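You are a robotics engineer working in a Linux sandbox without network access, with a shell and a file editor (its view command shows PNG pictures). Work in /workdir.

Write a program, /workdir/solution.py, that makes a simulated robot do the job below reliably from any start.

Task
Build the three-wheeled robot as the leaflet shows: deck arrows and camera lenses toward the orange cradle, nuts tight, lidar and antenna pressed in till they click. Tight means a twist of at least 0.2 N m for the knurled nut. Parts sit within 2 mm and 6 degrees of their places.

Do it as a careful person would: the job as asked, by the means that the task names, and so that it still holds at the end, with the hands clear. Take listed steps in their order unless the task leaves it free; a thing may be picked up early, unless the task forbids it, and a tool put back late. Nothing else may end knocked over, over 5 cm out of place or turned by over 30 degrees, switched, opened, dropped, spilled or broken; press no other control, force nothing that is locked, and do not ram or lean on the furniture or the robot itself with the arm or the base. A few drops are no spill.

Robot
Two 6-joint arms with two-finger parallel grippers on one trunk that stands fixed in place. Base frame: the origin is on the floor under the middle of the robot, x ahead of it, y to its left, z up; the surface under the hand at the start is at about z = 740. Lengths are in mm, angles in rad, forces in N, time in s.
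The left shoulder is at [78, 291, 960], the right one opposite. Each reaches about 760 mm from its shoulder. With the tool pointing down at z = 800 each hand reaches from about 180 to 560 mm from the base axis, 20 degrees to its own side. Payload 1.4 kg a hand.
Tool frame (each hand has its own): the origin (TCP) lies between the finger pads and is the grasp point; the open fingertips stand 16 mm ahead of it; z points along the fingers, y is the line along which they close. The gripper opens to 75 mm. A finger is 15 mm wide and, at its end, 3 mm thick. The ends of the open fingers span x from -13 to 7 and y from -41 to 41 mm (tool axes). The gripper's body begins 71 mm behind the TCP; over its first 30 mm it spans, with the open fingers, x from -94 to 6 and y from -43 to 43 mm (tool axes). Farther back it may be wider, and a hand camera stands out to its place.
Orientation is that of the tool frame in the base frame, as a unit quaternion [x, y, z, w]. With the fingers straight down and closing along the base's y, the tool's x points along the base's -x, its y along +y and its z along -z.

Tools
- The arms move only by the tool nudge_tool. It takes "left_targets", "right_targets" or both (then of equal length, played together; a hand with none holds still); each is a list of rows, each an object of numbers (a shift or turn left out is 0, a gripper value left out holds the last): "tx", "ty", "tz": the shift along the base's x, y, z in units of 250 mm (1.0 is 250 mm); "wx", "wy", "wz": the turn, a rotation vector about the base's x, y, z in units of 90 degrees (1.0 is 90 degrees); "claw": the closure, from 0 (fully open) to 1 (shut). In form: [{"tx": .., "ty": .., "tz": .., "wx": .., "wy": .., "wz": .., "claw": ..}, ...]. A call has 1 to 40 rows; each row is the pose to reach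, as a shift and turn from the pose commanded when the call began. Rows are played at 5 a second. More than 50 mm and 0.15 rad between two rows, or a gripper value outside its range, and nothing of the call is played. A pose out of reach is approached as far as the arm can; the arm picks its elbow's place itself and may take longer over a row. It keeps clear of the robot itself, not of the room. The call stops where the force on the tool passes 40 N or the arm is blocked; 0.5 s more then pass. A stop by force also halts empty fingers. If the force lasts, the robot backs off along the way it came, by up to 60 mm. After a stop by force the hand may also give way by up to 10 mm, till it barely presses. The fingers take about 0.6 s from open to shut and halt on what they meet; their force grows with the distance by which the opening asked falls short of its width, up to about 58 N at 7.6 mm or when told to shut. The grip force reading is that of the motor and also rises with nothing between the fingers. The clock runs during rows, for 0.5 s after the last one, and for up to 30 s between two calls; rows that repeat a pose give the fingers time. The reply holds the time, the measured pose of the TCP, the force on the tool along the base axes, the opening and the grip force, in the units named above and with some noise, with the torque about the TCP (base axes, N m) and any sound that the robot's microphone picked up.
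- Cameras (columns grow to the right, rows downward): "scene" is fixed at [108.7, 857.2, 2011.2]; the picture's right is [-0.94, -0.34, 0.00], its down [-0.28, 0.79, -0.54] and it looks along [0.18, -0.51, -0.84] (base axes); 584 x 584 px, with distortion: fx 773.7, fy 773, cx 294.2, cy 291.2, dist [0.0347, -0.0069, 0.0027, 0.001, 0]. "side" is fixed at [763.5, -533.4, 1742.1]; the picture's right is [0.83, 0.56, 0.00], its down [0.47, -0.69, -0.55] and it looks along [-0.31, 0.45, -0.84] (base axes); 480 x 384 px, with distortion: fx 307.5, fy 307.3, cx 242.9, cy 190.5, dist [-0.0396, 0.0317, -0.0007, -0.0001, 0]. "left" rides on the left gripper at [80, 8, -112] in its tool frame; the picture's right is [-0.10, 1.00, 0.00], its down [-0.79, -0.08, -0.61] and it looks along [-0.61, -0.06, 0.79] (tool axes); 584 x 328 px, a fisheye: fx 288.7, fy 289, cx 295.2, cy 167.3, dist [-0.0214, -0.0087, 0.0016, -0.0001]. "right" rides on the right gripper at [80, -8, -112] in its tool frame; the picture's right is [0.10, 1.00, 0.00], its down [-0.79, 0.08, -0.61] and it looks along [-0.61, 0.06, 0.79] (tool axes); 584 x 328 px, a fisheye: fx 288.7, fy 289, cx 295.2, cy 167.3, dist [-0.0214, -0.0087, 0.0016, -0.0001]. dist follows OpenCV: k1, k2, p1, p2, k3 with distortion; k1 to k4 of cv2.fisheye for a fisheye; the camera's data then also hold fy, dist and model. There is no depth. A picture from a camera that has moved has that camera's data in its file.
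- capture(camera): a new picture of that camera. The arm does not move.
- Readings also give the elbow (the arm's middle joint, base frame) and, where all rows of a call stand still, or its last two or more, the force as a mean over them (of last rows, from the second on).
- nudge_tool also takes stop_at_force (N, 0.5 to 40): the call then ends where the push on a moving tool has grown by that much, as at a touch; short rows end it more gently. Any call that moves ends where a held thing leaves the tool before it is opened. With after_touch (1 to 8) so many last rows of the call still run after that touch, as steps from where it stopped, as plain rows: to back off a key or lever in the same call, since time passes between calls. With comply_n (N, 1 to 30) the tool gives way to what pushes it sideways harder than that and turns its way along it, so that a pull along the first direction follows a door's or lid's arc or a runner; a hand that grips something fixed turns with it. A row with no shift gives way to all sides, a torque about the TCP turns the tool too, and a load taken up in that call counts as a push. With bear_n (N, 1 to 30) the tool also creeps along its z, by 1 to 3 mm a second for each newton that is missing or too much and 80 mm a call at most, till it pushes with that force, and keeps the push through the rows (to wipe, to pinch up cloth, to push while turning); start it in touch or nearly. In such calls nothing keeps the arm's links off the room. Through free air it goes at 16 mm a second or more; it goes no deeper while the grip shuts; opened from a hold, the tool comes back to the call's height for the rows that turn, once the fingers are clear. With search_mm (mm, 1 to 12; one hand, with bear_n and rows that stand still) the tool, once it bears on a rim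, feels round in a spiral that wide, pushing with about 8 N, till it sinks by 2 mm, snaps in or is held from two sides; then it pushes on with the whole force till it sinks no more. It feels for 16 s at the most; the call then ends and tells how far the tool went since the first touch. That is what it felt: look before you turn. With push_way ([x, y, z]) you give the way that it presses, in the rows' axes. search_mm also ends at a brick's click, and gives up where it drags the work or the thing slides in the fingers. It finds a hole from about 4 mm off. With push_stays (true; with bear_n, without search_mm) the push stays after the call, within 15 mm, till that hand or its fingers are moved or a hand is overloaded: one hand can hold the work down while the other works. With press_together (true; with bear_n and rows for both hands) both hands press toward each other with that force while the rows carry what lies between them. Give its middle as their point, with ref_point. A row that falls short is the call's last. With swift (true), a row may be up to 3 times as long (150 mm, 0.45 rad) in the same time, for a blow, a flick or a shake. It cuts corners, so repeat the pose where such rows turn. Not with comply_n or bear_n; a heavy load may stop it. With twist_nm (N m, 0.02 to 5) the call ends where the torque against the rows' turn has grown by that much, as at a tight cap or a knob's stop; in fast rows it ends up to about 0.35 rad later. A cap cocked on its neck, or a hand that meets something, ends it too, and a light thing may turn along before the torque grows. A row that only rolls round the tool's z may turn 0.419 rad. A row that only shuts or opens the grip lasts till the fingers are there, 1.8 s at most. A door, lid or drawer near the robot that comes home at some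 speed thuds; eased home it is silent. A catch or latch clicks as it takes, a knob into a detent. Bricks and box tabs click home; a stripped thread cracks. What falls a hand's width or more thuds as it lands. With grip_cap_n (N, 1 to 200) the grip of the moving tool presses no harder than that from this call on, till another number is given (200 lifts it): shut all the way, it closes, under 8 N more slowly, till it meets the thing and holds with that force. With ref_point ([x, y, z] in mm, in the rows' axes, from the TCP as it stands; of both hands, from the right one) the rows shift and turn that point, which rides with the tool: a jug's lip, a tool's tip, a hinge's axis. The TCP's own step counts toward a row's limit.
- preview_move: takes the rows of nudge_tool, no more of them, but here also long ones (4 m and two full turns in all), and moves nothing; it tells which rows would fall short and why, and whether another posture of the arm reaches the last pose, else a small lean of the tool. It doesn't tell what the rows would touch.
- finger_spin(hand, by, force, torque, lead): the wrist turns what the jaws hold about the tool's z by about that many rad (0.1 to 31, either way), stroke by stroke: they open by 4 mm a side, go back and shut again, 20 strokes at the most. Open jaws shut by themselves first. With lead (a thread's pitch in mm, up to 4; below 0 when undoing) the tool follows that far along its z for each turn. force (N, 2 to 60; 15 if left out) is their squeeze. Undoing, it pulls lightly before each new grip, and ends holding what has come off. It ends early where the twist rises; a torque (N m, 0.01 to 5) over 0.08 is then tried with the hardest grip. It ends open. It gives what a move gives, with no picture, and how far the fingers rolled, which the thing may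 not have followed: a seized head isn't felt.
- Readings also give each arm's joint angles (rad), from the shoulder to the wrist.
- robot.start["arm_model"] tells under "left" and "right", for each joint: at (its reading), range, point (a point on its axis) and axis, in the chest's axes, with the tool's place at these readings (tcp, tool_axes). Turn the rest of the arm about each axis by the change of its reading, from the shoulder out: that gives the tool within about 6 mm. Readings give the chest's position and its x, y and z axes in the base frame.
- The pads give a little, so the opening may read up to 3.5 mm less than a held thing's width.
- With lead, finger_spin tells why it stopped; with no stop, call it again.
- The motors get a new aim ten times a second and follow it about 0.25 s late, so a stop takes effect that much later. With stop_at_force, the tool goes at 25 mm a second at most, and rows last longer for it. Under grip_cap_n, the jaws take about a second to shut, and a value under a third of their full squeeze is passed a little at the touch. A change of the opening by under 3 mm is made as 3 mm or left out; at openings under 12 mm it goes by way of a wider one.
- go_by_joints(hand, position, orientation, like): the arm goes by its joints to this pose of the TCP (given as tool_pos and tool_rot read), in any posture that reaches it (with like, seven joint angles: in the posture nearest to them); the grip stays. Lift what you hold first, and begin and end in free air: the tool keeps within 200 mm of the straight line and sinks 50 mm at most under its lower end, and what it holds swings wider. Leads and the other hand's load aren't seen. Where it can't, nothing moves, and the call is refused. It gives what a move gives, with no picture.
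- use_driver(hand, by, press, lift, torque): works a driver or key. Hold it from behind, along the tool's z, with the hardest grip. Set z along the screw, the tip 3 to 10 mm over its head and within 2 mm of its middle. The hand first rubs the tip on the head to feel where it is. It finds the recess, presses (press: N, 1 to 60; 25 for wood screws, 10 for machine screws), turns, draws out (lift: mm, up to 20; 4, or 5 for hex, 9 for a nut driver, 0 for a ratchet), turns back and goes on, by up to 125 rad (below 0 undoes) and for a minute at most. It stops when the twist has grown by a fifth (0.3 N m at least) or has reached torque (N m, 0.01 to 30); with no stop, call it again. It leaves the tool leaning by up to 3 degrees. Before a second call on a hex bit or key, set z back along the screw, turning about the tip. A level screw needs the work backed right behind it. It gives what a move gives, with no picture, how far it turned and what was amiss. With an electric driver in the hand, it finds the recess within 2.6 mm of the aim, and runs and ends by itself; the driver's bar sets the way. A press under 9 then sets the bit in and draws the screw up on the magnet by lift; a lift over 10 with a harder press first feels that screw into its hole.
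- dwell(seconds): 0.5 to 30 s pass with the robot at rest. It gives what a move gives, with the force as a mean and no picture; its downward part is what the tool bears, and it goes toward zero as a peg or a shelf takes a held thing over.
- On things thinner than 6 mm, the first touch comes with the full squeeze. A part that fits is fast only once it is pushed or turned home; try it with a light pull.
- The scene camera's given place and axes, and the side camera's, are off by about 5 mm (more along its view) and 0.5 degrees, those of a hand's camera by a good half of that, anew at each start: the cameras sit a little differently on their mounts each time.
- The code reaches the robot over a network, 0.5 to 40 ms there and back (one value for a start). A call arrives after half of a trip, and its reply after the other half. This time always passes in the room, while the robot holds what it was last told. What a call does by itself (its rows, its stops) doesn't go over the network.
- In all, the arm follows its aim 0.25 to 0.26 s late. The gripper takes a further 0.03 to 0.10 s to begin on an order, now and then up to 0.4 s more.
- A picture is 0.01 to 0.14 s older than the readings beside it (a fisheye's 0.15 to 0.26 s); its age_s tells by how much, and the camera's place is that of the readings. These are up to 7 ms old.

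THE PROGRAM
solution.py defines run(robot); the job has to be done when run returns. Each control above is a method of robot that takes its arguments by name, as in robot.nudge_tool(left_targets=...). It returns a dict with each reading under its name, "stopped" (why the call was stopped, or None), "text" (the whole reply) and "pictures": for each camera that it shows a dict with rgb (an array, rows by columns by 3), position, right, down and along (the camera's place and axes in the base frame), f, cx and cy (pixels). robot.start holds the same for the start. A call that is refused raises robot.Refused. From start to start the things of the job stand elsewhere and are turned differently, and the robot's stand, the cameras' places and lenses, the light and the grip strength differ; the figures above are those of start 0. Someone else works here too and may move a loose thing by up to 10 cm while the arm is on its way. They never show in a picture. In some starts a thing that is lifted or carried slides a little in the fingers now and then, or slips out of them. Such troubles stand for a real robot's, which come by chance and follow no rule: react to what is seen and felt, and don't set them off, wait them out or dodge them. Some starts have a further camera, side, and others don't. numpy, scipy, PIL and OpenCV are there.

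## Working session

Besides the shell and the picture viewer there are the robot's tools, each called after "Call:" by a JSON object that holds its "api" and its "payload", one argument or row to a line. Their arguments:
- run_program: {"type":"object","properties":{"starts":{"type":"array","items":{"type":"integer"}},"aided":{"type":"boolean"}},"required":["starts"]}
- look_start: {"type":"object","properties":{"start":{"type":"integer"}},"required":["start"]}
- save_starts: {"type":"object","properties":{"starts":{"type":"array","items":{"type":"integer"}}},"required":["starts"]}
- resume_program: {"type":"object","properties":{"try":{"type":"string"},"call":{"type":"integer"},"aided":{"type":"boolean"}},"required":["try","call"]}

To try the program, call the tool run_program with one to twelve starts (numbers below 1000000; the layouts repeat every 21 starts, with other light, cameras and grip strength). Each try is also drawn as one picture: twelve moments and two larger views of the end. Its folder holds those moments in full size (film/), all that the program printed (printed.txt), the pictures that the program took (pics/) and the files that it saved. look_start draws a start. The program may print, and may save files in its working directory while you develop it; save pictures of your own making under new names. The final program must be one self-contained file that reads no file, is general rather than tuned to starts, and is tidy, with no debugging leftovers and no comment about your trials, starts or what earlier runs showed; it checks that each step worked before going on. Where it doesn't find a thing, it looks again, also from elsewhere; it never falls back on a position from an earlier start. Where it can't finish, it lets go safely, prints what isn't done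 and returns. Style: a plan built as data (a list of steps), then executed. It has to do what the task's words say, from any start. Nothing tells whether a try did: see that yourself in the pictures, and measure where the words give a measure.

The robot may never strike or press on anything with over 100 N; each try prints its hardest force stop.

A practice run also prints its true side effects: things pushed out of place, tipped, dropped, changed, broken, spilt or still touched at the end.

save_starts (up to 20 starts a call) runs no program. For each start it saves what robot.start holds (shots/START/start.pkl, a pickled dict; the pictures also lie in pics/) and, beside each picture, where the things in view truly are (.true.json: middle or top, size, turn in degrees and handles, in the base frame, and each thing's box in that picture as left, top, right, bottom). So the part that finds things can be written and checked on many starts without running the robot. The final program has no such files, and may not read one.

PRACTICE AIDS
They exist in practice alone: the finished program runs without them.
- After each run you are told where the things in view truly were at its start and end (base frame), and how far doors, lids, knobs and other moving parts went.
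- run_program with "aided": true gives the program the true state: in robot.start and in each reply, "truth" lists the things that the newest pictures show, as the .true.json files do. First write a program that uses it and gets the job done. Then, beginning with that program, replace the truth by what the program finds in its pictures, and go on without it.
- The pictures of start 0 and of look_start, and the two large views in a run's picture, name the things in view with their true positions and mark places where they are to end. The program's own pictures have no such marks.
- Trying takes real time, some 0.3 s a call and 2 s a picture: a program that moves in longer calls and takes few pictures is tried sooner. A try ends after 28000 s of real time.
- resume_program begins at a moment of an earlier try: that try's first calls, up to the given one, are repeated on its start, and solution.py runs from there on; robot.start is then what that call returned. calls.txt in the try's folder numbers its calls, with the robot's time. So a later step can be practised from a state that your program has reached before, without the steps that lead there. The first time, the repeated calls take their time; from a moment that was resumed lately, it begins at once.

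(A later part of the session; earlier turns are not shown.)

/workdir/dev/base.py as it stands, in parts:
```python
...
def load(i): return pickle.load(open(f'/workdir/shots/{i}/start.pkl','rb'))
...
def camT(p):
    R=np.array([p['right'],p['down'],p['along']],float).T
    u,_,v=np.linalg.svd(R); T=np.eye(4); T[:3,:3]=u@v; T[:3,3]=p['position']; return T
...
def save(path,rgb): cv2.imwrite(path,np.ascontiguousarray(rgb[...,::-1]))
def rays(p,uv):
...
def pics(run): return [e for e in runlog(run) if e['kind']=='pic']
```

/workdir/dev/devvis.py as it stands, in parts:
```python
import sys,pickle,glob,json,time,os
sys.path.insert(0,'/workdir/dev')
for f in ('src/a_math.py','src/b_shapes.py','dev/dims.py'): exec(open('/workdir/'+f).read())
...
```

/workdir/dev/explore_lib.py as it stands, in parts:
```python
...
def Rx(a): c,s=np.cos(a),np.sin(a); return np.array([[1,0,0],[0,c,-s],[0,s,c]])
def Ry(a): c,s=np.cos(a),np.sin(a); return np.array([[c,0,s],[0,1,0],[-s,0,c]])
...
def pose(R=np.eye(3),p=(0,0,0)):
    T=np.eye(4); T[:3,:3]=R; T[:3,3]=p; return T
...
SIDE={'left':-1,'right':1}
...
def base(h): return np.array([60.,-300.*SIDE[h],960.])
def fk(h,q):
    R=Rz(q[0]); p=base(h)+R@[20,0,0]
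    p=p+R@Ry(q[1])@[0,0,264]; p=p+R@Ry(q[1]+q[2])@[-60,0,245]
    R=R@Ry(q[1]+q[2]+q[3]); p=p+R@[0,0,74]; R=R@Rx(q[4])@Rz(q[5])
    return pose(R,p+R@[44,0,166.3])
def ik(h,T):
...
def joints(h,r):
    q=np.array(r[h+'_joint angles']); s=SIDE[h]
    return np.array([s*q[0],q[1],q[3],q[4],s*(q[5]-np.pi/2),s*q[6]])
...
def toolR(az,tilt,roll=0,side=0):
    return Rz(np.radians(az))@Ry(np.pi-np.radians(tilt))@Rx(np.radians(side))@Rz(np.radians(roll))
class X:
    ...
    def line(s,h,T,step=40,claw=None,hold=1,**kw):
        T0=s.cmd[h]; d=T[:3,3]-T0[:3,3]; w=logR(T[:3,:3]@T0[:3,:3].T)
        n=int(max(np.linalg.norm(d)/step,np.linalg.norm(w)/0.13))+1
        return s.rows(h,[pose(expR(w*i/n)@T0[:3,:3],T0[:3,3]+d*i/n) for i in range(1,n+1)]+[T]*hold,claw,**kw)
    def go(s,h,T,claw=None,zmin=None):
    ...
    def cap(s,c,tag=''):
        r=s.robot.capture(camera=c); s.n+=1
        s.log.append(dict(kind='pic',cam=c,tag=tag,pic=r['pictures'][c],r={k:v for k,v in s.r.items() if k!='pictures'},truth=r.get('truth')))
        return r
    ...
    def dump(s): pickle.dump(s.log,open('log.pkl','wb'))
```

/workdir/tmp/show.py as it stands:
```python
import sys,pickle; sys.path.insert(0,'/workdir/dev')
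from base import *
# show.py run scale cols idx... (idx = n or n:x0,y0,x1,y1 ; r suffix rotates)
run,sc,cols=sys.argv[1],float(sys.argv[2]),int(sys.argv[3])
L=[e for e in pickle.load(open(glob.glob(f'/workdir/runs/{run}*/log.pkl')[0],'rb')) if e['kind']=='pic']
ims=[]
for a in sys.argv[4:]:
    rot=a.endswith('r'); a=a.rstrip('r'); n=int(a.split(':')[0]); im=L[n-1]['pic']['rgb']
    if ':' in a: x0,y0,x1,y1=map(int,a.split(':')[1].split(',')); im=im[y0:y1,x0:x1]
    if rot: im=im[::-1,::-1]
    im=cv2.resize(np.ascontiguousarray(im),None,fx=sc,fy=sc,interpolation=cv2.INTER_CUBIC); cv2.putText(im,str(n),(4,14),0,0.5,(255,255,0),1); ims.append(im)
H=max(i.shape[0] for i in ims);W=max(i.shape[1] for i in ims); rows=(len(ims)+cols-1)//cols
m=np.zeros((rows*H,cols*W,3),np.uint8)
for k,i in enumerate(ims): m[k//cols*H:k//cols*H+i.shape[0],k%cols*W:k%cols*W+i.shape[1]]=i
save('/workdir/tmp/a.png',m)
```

View /workdir/tmp/a.png

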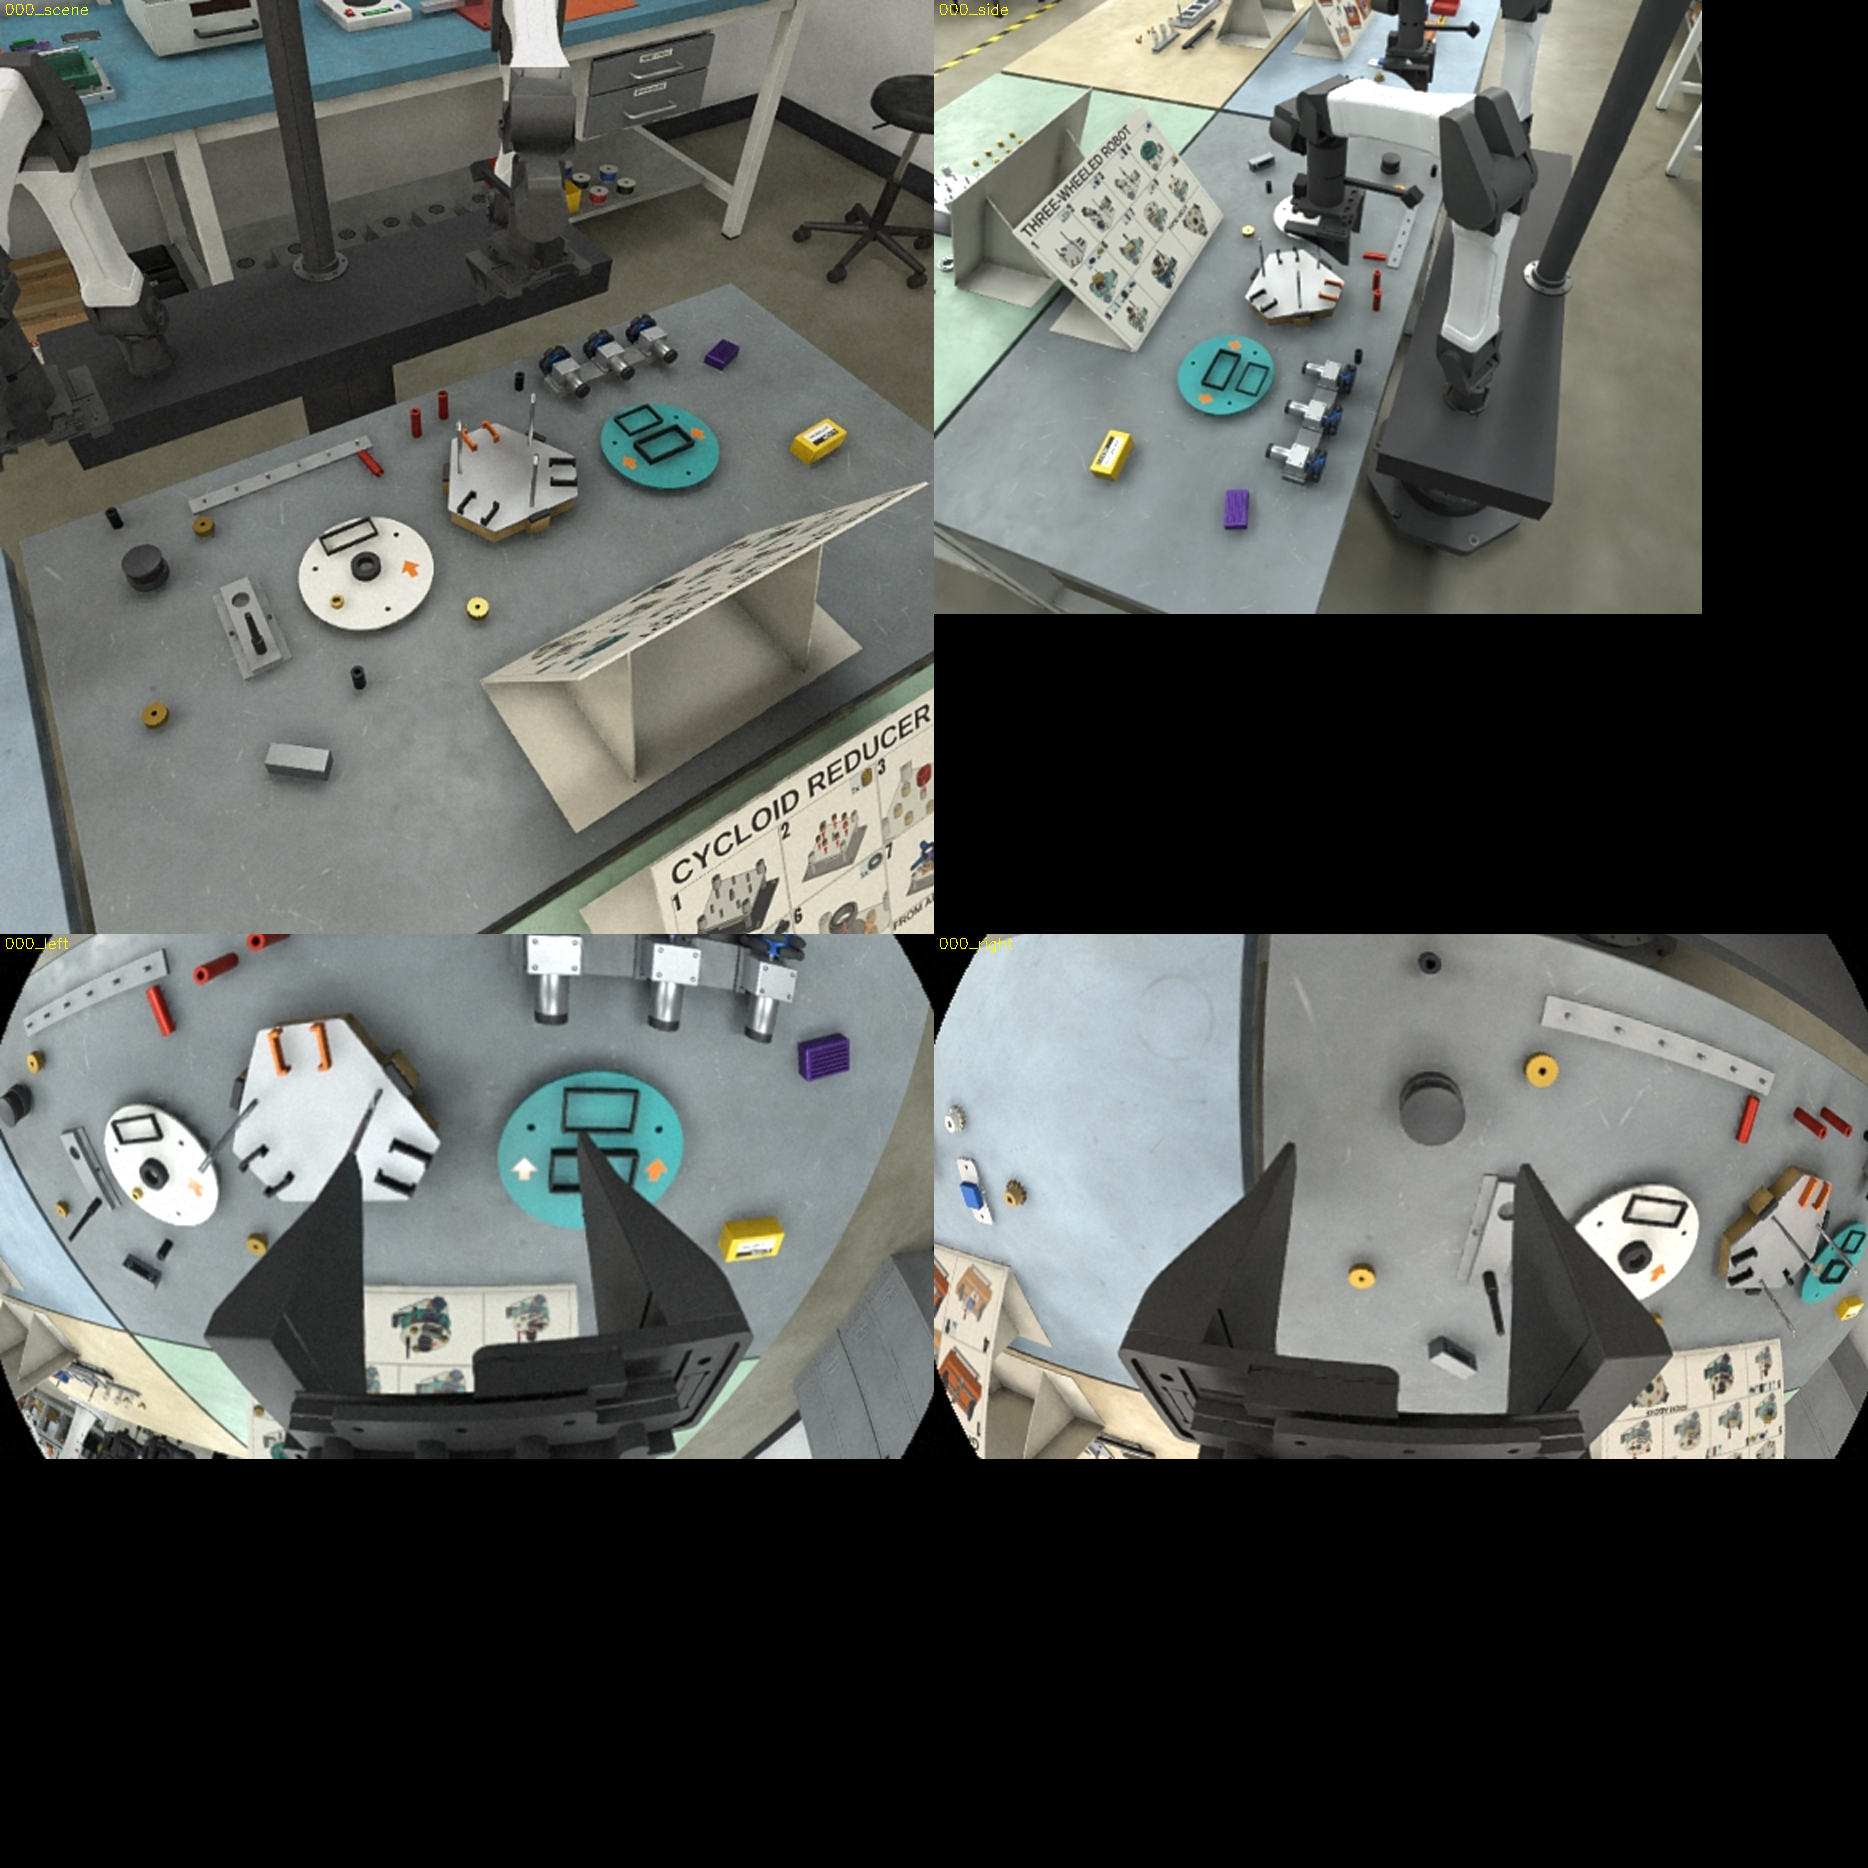

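```bash
cd /workdir; cat > dev/explore2.py <<'E'
def hand_points(h,w=75):
    P=[]
    for s in(-1,1):
        for z,x0,t in((16,-8,3),(0,-22,7),(-20,-42,14),(-40,-62,22),(-55,-92,28),(-71,-96,28)):
            P+=[(x,s*(w/2+y),z) for x in np.linspace(x0,8,4) for y in(0,t)]
    P+=[(x,y,z) for x in(-94,-44,6) for y in(-43,0,43) for z in(-60,-101)]
    P+=[(-44+31*np.cos(a),31*np.sin(a),z) for a in np.arange(8)*np.pi/4 for z in(-130,-160,-190)]
    P+=[(84+x,-8*SIDE[h]+y,-118+z) for x in(-14,14) for y in(-16,16) for z in(-14,14)]+[(x,0,-120) for x in(10,30,50)]
    return np.array(P,float)
class Room:
    def __init__(s,truth,C,extra=()):
        s.obs=[(t['centre'][0],t['centre'][1],max(t['size'][:2])/2*1.1 if t['tilt']<50 else 30,t['foot_top_z'][1]) for t in truth]+list(extra)
        s.obs+=[(C[0],C[1],108,785),(C[0]+80,C[1]-390,15,860),(C[0]+40,C[1]-390,70,765)]+[(C[0]+64.5*np.cos(a),C[1]+64.5*np.sin(a),5,875) for a in np.radians([0,120,240])]
        s.obs=np.array(s.obs); s.C=C
    def ok(s,h,T,m=22):
        P=hand_points(h)@T[:3,:3].T+T[:3,3]
        if P[:,2].min()<750+m: return False
        d=np.hypot(P[:,None,0]-s.obs[:,0],P[:,None,1]-s.obs[:,1])-s.obs[:,2]
        if ((d<m+8)&(P[:,2:]<s.obs[:,3]+m)).any(): return False
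        if (P[:,0]>s.C[0]+200+.25*(P[:,2]-740)).any(): return False
        return not (P[:,0]<165).any()
    def path(s,h,q0,q1): return all(s.ok(h,fk(h,q0+(q1-q0)*u),15) for u in np.linspace(0,1,25)[1:])
def safe_go(x,room,h,T):
    q0=ik(h,x.cmd[h]); q0=joints(h,x.r) if q0 is None else q0; q1=ik(h,T)
    if room.path(h,q0,q1): x.go(h,T); return True
    for up in(40,80,120,160):
        A,B=[pose(M[:3,:3],M[:3,3]+[0,0,up]) for M in(x.cmd[h],T)]; qa,qb=ik(h,A),ik(h,B)
        if qa is None or qb is None: continue
        if room.path(h,qa,qb): x.line(h,A,hold=0); x.go(h,B); x.line(h,T); return True
    return False
rng=np.random.default_rng(0)
def orbit(x,room,h,target,n,d0,d1,tag):
    az=np.degrees(np.arctan2(*(np.array(target)-base(h))[1::-1])); C=[]
    for _ in range(2500):
        R=toolR(az+rng.uniform(-10,10),rng.uniform(-20,70),rng.uniform(-105,105),rng.uniform(-50,50))
        d=R@Ry(-np.radians(rng.uniform(16,27)))@Rx(np.radians(rng.uniform(-15,15)))@[0,0,1]; dist=rng.uniform(d0,d1)
        T=pose(R,np.array(target)-d*dist-R@[80,-8*SIDE[h],-112]); q=ik(h,T)
        if q is not None and q[2]>.6 and abs(q[3:5]).max()<1.4 and room.ok(h,T): C.append((T,d,dist,q))
    if not C: print('none',tag); return
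    D=np.array([c[1] for c in C]); pen=np.array([c[2] for c in C])/d1*.8; sel=[int(np.argmin(D[:,2]+pen*.3))]
    while len(sel)<n: sel.append(int(np.argmax(np.min(np.linalg.norm(D[:,None]-D[sel],axis=2),1)*(1.6-pen))))
    while sel:
        q=joints(h,x.r); i=min(sel,key=lambda i:np.linalg.norm(C[i][3]-q)); sel.remove(i)
        if safe_go(x,room,h,C[i][0]): x.cap(h,tag); print(x.n,tag,f'{C[i][2]:.0f}',f'el{np.degrees(np.arcsin(-C[i][1][2])):.0f} az{np.degrees(np.arctan2(D[i,1],D[i,0])):.0f}',end='; ')
    print()
E
cat > tmp/e3.py <<'E'
def run(robot):
    x=X(robot); C=(430,80); room=Room(robot.start['truth'],C,[(330,-420,35,800),(565,-450,20,760)])
    for c in('scene','side','left','right'): x.log.append(dict(kind='pic',cam=c,tag='start',pic=robot.start['pictures'][c],r={k:v for k,v in x.r.items() if k!='pictures'},truth=robot.start['truth'])); x.n+=1
    orbit(x,room,'left',(430,80,780),7,170,240,'chassis')
    orbit(x,room,'left',(354,80,772),4,120,170,'cradle')
    orbit(x,room,'left',(398,136,862),5,110,150,'stud')
    orbit(x,room,'left',(470,315,760),7,150,210,'lower')
    orbit(x,room,'left',(291,355,770),8,120,180,'drive')
    orbit(x,room,'left',(351,538,750),4,120,170,'computer')
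    orbit(x,room,'left',(577,522,755),4,120,170,'battery')
    safe_go(x,room,'left',pose(toolR(20,0),(280,450,1000)))
    x.cap('scene')
    orbit(x,room,'right',(470,-155,760),7,150,210,'upper')
    orbit(x,room,'right',(490,-310,790),6,120,180,'antenna')
    orbit(x,room,'right',(330,-420,765),6,120,170,'lidar')
    orbit(x,room,'right',(297,-318,748),4,120,160,'nut')
    orbit(x,room,'right',(661,-317,754),6,120,180,'stereo')
    orbit(x,room,'right',(280,-40,755),5,120,170,'spacers')
    orbit(x,room,'right',(430,80,800),5,170,240,'chassis')
    x.dump()
E
cat dev/explore_lib.py dev/explore2.py tmp/e3.py > solution.py
python - <<'E'
import sys; sys.path.insert(0,'dev')
from base import *
s=load(38)
for c,uv in(('right',[(498/1.6,170/1.6),(427/1.6,342/1.6),(607/1.6,137/1.6)]),):
    p=s['pictures'][c]; T=camT(p)
    for u,z in zip(uv,(785,755,755)):
        d=T[:3,:3]@rays(p,u); print(T[:3,3]+d*(z-T[2,3])/d[2])
s=load(17);p=s['pictures']['scene']; T=camT(p)
for u,z in zip([(145/1.6,558/1.6),(155/1.6,713/1.6),(203/1.6,524/1.6)],(785,755,755)):
    d=T[:3,:3]@rays(p,u); print(T[:3,3]+d*(z-T[2,3])/d[2])
E
```

```text
[ 341.5734533  -410.68180864  785.        ]
[ 552.60500098 -458.55049184  755.        ]
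[ 316.45839369 -324.6869153   755.        ]
[ 343.15522022 -398.97318968  785.        ]
[ 534.69201957 -439.8612045   755.        ]
[ 297.98395833 -321.63263394  755.        ]
```

```bash
cd /workdir; sed -i 's/(330,-420,35,800),(565,-450,20,760)/(340,-398,35,800),(535,-440,20,760)/; s/(330,-420,765)/(340,-398,765)/; s/(490,-310,790)/(505,-310,790)/' tmp/e3.py; cat dev/explore_lib.py dev/explore2.py tmp/e3.py > solution.py
```

```text
(no output)
```

Call:
{"api": "run_program", "payload": {
  "starts": [38],
  "aided": true
}}

```text
start 38: the program ran to its end; ended at 162 s after 124 calls; force stops 0; side effects: none; picture: runs/007_start38/film.png
truly, at the start (base frame, mm): drive unit middle [291.0, 440.0, 771.0], turned 180.0 degrees; drive unit middle [291.0, 355.0, 771.0], turned 180.0 degrees; drive unit middle [291.0, 270.0, 771.0], turned 180.0 degrees; short spacer middle [253.0, 205.0, 755.0], turned -137.0 degrees; short spacer middle [603.0, -223.0, 755.0], turned -26.0 degrees; short spacer middle [229.0, -419.0, 755.0], turned 178.0 degrees; long spacer middle [268.0, 15.0, 765.0], turned 70.0 degrees; long spacer middle [253.0, 68.0, 765.0], turned 46.0 degrees; long spacer middle [294.0, -73.0, 747.0], turned -82.0 degrees; lower deck middle [470.0, 315.0, 760.0], turned -90.0 degrees; upper deck middle [470.0, -155.0, 761.0], turned -90.0 degrees; robot battery middle [577.0, 522.0, 755.0], turned -84.0 degrees; robot computer middle [351.0, 538.0, 751.0], turned -69.0 degrees; stereo camera middle [661.0, -317.0, 754.0], turned -127.0 degrees; knurled nut middle [587.0, -57.0, 748.0], turned 86.0 degrees; knurled nut middle [297.0, -318.0, 748.0], turned -114.0 degrees
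truly, at the end (base frame, mm): drive unit middle [291.0, 440.0, 771.0], turned 180.0 degrees; drive unit middle [291.0, 355.0, 771.0], turned 180.0 degrees; drive unit middle [291.0, 270.0, 771.0], turned 180.0 degrees; short spacer middle [253.0, 205.0, 755.0], turned -137.0 degrees; short spacer middle [603.0, -223.0, 755.0], turned -26.0 degrees; short spacer middle [229.0, -419.0, 755.0], turned 178.0 degrees; long spacer middle [268.0, 15.0, 765.0], turned 70.0 degrees; long spacer middle [253.0, 68.0, 765.0], turned 46.0 degrees; long spacer middle [294.0, -73.0, 747.0], turned -82.0 degrees; lower deck middle [470.0, 315.0, 760.0], turned -90.0 degrees; upper deck middle [470.0, -155.0, 761.0], turned -90.0 degrees; robot battery middle [577.0, 522.0, 755.0], turned -84.0 degrees; robot computer middle [351.0, 538.0, 751.0], turned -69.0 degrees; stereo camera middle [661.0, -317.0, 754.0], turned -127.0 degrees; knurled nut middle [587.0, -57.0, 748.0], turned 86.0 degrees; knurled nut middle [297.0, -318.0, 748.0], turned -114.0 degrees
5 chassis 238 el77 az5; 6 chassis 199 el54 az45; 7 chassis 225 el26 az39; 8 chassis 224 el12 az4; 9 chassis 220 el42 az-72; 10 chassis 237 el27 az-123; 
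none cradle
11 stud 117 el22 az-121; 12 stud 114 el-5 az-54; 13 stud 117 el22 az-13; 14 stud 116 el1 az40; 15 stud 118 el78 az18; 
16 lower 189 el85 az-155; 17 lower 168 el58 az30; 18 lower 184 el60 az-37; 19 lower 172 el36 az-80; 20 lower 175 el28 az-25; 21 lower 191 el19 az46; 22 lower 177 el40 az111; 
none drive
23 computer 163 el52 az45; 24 computer 166 el37 az62; 25 computer 166 el37 az62; 26 computer 166 el37 az62; 
none battery
28 upper 167 el57 az8; 29 upper 179 el57 az-60; 30 upper 181 el25 az-39; 31 upper 169 el21 az0; 32 upper 172 el13 az39; 33 upper 171 el32 az80; 34 upper 191 el84 az141; 
35 antenna 176 el71 az-59; 36 antenna 176 el71 az-59; 37 antenna 176 el71 az-59; 38 antenna 176 el71 az-59; 39 antenna 176 el71 az-59; 40 antenna 177 el49 az35; 
none lidar
41 nut 159 el26 az-56; 42 nut 159 el26 az-56; 43 nut 159 el26 az-56; 44 nut 157 el28 az-50; 
none stereo

45 chassis 237 el2 az-19; 46 chassis 226 el32 az25; 47 chassis 210 el78 az84; 48 chassis 221 el38 az122; 49 chassis 203 el6 az79;
```

```bash
cd /workdir; python tmp/show.py 007 1.6 2 11r 12r 13r 14r 8r 45r 31r 41r
```

```text
(no output)
```

View /workdir/tmp/a.png

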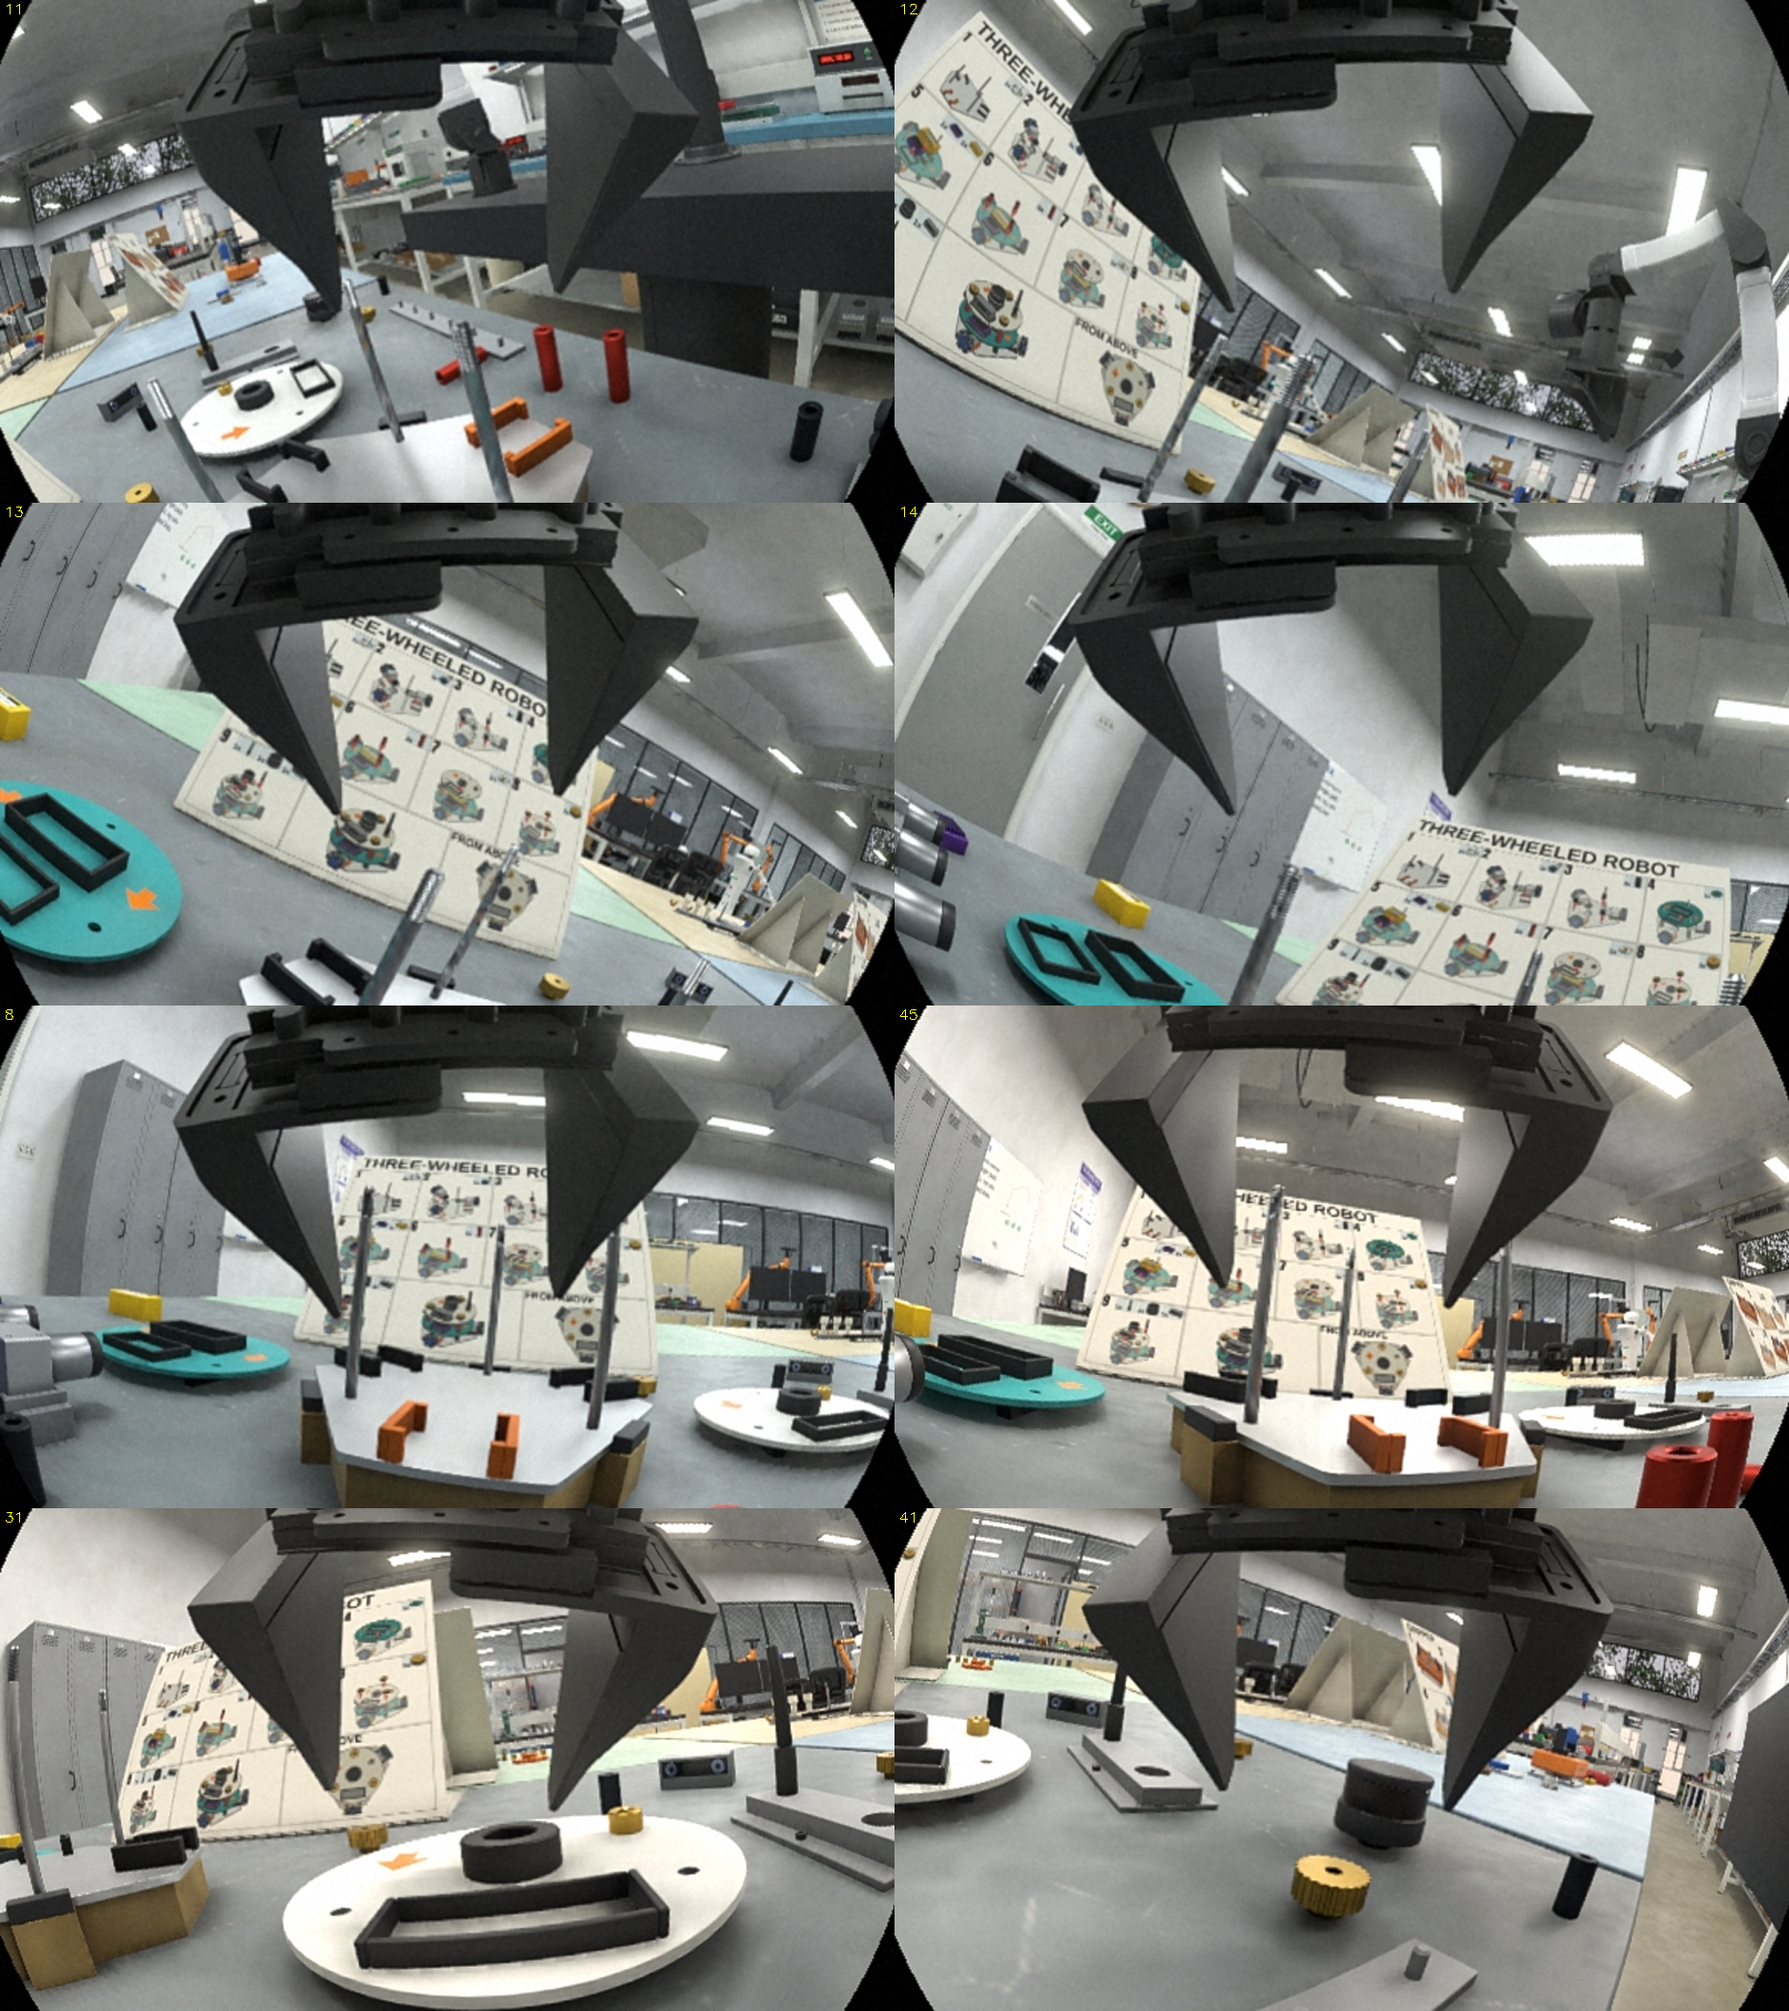

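```bash
cd /workdir; cat > tmp/crop.py <<'E'
import sys; sys.path.insert(0,'/workdir/dev')
from base import *
# crop.py run scale cols w h n:x,y ...  (x,y in rotated picture coords)
run,sc,cols,w,h=sys.argv[1],float(sys.argv[2]),*map(int,sys.argv[3:6]); L=pics(run); ims=[]
for a in sys.argv[6:]:
    n,c=a.split(':'); x,y=map(int,c.split(',')); im=np.pad(L[int(n)-1]['pic']['rgb'][::-1,::-1],((h,h),(w,w),(0,0)))
    im=im[y+h-h//2:y+h+h//2,x+w-w//2:x+w+w//2]; im=(255*(im/255.)**.7).astype(np.uint8)
    im=cv2.resize(im,None,fx=sc,fy=sc,interpolation=cv2.INTER_CUBIC); cv2.putText(im,a,(4,14),0,0.5,(255,255,0),1); ims.append(im)
H,W=ims[0].shape[:2]; m=np.zeros(((len(ims)+cols-1)//cols*H,cols*W,3),np.uint8)
for k,i in enumerate(ims): m[k//cols*H:k//cols*H+H,k%cols*W:k%cols*W+W]=i
save('/workdir/tmp/a.png',m)
E
python tmp/crop.py 007 4.5 4 90 100 12:255,255 14:255,270 11:300,240 45:250,140 41:305,215 41:140,150 31:495,130 31:440,185 8:300,280 45:340,280 31:20,130 8:30,260
```

```text
(no output)
```

View /workdir/tmp/a.png

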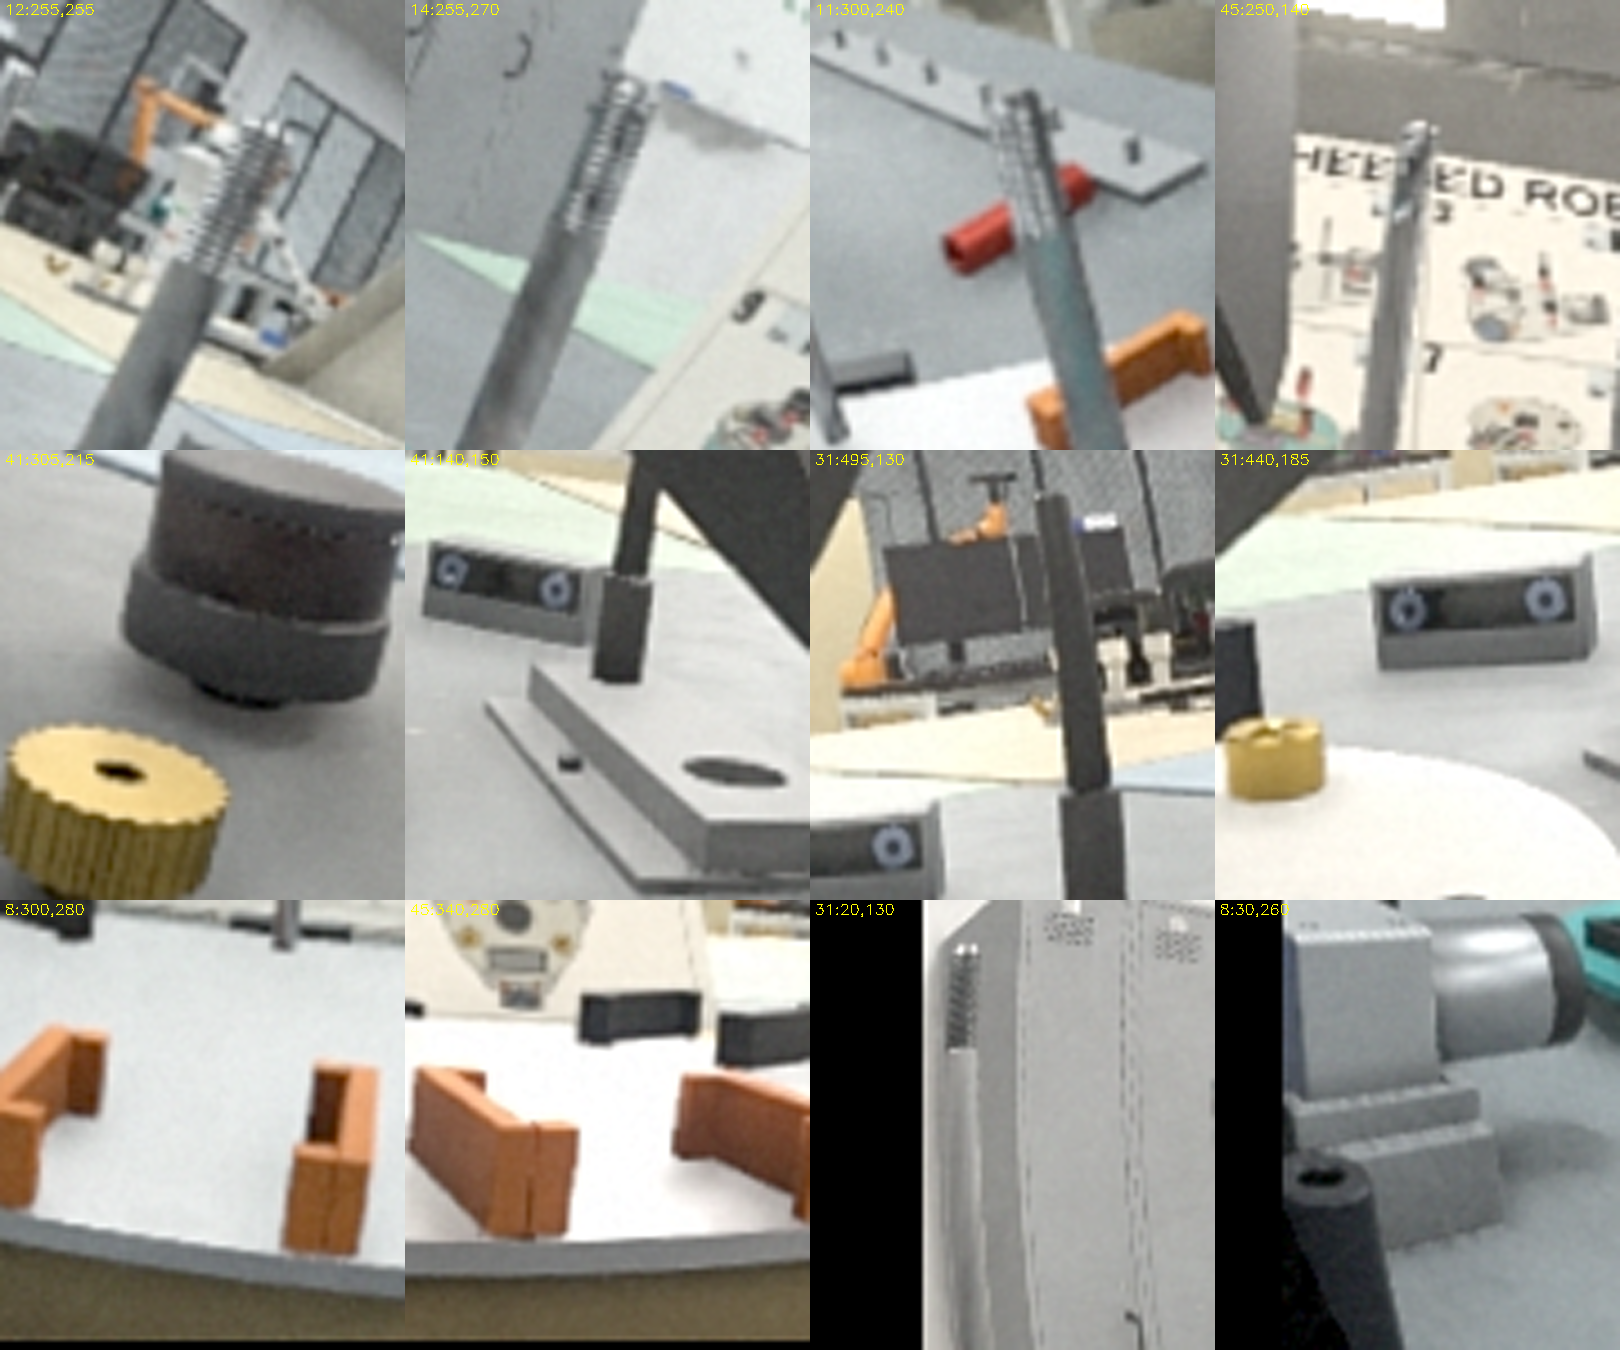

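```bash
cd /workdir; cat tmp/e2.py tmp/j.py; python tmp/j.py | head -90
```

```text
def run(robot):
    x=X(robot)
    def goq(h,qs,**k): return x.rows(h,[fk(h,q) for q in qs],**k)
    x.go('right',pose(toolR(-30,0),(274,-450,1000)))
    x.go('left',pose(toolR(-10,30),(520,220,900)))
    q0=ik('left',x.cmd['left'])
    for j in range(6):
        e=np.eye(6)[j]
        for a in [3,3.3,3.6,3.9,3.6,3.0,2.4,1.8,1.2,.6,0,-.6,-1.2,0]:
            q=q0+np.radians(a)*e*(1 if j>2 else .6); goq('left',[q]); x.log[-1]['tag']=('step',j,a)
    for k in range(3): x.r=robot.dwell(seconds=1); x.log.append(dict(kind='move',h='left',cmd=x.cmd['left'],r=x.r,tag=('dwell',0,k)))
    # gripper pictures
    x.go('left',pose(toolR(0,0),(400,250,960)))
    for c in (0,.25,.5,.75,1):
        x.rows('left',[x.cmd['left']]*5,claw=c); x.cap('left','claw')
    x.rows('left',[x.cmd['left']]*5,claw=0)
    x.go('right',pose(toolR(0,0),(400,-250,960)))
    for c in (0,.5,1):
        x.rows('right',[x.cmd['right']]*5,claw=c); x.cap('right','claw')
    x.rows('right',[x.cmd['right']]*5,claw=0)
    for p,R in [((300,-110,960),toolR(70,35)),((300,-110,1020),toolR(70,55))]:
      x.go('right',pose(R,p))
      for az,tilt,roll in [(-20,0,0),(-20,0,-60),(-20,0,-115),(-20,0,60),(-20,0,115),(-20,40,0)]:
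        x.go('left',pose(toolR(az,tilt,roll),(380,130,900)))
        x.cap('right','hand')
    x.dump()
import sys; sys.path.insert(0,'dev')
from base import *
from explore_lib import *
def jac(h,q):
    T=fk(h,q); J=np.zeros((6,6))
    for k in range(6):
        B=fk(h,q+1e-6*np.eye(6)[k]); J[:3,k]=(B[:3,3]-T[:3,3])/1e-3; J[3:,k]=logR(B[:3,:3]@T[:3,:3].T)/1e-6
    return J
if __name__=='__main__':
  D=[]
  for run in('005','006'):
    for e in runlog(run):
        if e['kind']!='move': continue
        h=e['h']; q=joints(h,e['r']); qc=ik(h,e['cmd']); tau=jac(h,q).T@np.r_[e['r'][h+'_force'],e['r'][h+'_ft_torque']]
        D.append((run,qc-q,tau,q,e.get('tag')))
  for j in range(6):
    print('joint',j,'cmd-q',np.degrees([d[1][j] for d in D if d[4] and d[4][:2]==('step',j)]))
    print('    q',np.degrees([d[3][j] for d in D if d[4] and d[4][:2]==('step',j)]))
    for run in('005','006'):
        a=np.array([d[1][j] for d in D if d[0]==run]);b=np.array([d[2][j] for d in D if d[0]==run]); c=np.polyfit(a,b,1); print('   ',run,'k',c,'res',np.std(b-np.polyval(c,a)).round(2),'range',np.degrees(np.percentile(a,[5,25,75,95])))
  print([np.degrees(d[1]) for d in D if d[4] and d[4][0]=='dwell'])
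joint 0 cmd-q [ 0.26  0.32  0.33  0.28  0.1  -0.03 -0.33 -0.58 -0.25 -0.27 -0.23 -0.3  -0.37  0.18]
    q [ -8.31  -8.19  -8.02  -7.79  -7.79  -8.02  -8.08  -8.19  -8.88  -9.22  -9.63  -9.91 -10.2  -10.03]
    005 k [-43.77   0.  ] res 0.25 range [-0.5  -0.37  0.27  0.42]
    006 k [-12.49  -0.02] res 0.25 range [-0.3   0.03  0.1   0.39]
joint 1 cmd-q [ 1.29  1.47  1.37  1.43  1.25  0.89  0.53  0.17 -0.19 -0.55 -0.79 -1.15 -1.51 -0.79]
    q [27.79 27.79 28.07 28.19 28.19 28.19 28.19 28.19 28.19 28.19 28.07 28.07 28.07 28.07]
    005 k [24.01  0.2 ] res 0.36 range [-1.56 -1.05  1.17  1.54]
    006 k [-5.6   0.09] res 0.44 range [-1.79 -0.79  0.41  1.3 ]
joint 2 cmd-q [ 0.91  0.69  0.87  0.94  0.76  0.4   0.04 -0.32 -0.68 -0.82 -0.72 -0.96 -0.92 -0.2 ]
    q [92.19 92.59 92.59 92.7  92.7  92.7  92.7  92.7  92.7  92.48 92.02 91.9  91.5  91.5 ]
    005 k [-78.87   0.06] res 0.52 range [-1.45 -1.18  0.83  1.1 ]
    006 k [-71.1   -0.04] res 0.48 range [-0.88 -0.09  0.03  0.95]
joint 3 cmd-q [ 1.13  0.91  0.81  1.    0.64  0.04 -0.56 -0.99 -1.36 -1.56 -1.36 -1.27 -1.07  0.13]
    q [33.29 33.8  34.21 34.32 34.38 34.38 34.38 34.21 33.98 33.58 32.77 32.09 31.28 31.28]
    005 k [39.6   0.32] res 0.85 range [-1.25 -0.87  0.91  1.11]
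    006 k [ 3.57 -0.07] res 0.53 range [-1.21 -0.53  0.13  0.68]
joint 4 cmd-q [ 1.48  1.15  1.05  1.06  0.59  0.05 -0.32 -0.92 -0.72 -1.15 -0.54 -1.14 -0.83  0.26]
    q [ 1.59  2.22  2.62  2.91  3.08  3.03  2.8   2.8   1.99  1.82  0.62  0.62 -0.3  -0.18]
    005 k [-2.16 -0.01] res 0.11 range [-0.76 -0.53  0.41  0.61]
    006 k [-2.73  0.02] res 0.09 range [-0.75  0.2   0.66  0.84]
joint 5 cmd-q [ 1.35  1.14  1.15  1.05  0.75  0.15 -0.39 -0.76 -0.96 -1.05 -0.79 -0.99 -1.07  0.24]
    q [ 1.78  2.29  2.58  2.98  2.98  2.98  2.92  2.69  2.29  1.78  0.92  0.52 -0.   -0.11]
    005 k [-7.26 -0.02] res 0.14 range [-1.   -0.81  0.73  1.08]
    006 k [-1.92 -0.02] res 0.06 range [-1.12  0.42  0.64  1.07]
[array([ 0.06, -0.62,  0.03,  0.13,  0.2 ,  0.24]), array([ 0.06, -0.62, -0.09,  0.13,  0.2 ,  0.24]), array([ 0.06, -0.62, -0.09,  0.13,  0.2 ,  0.24])]
```

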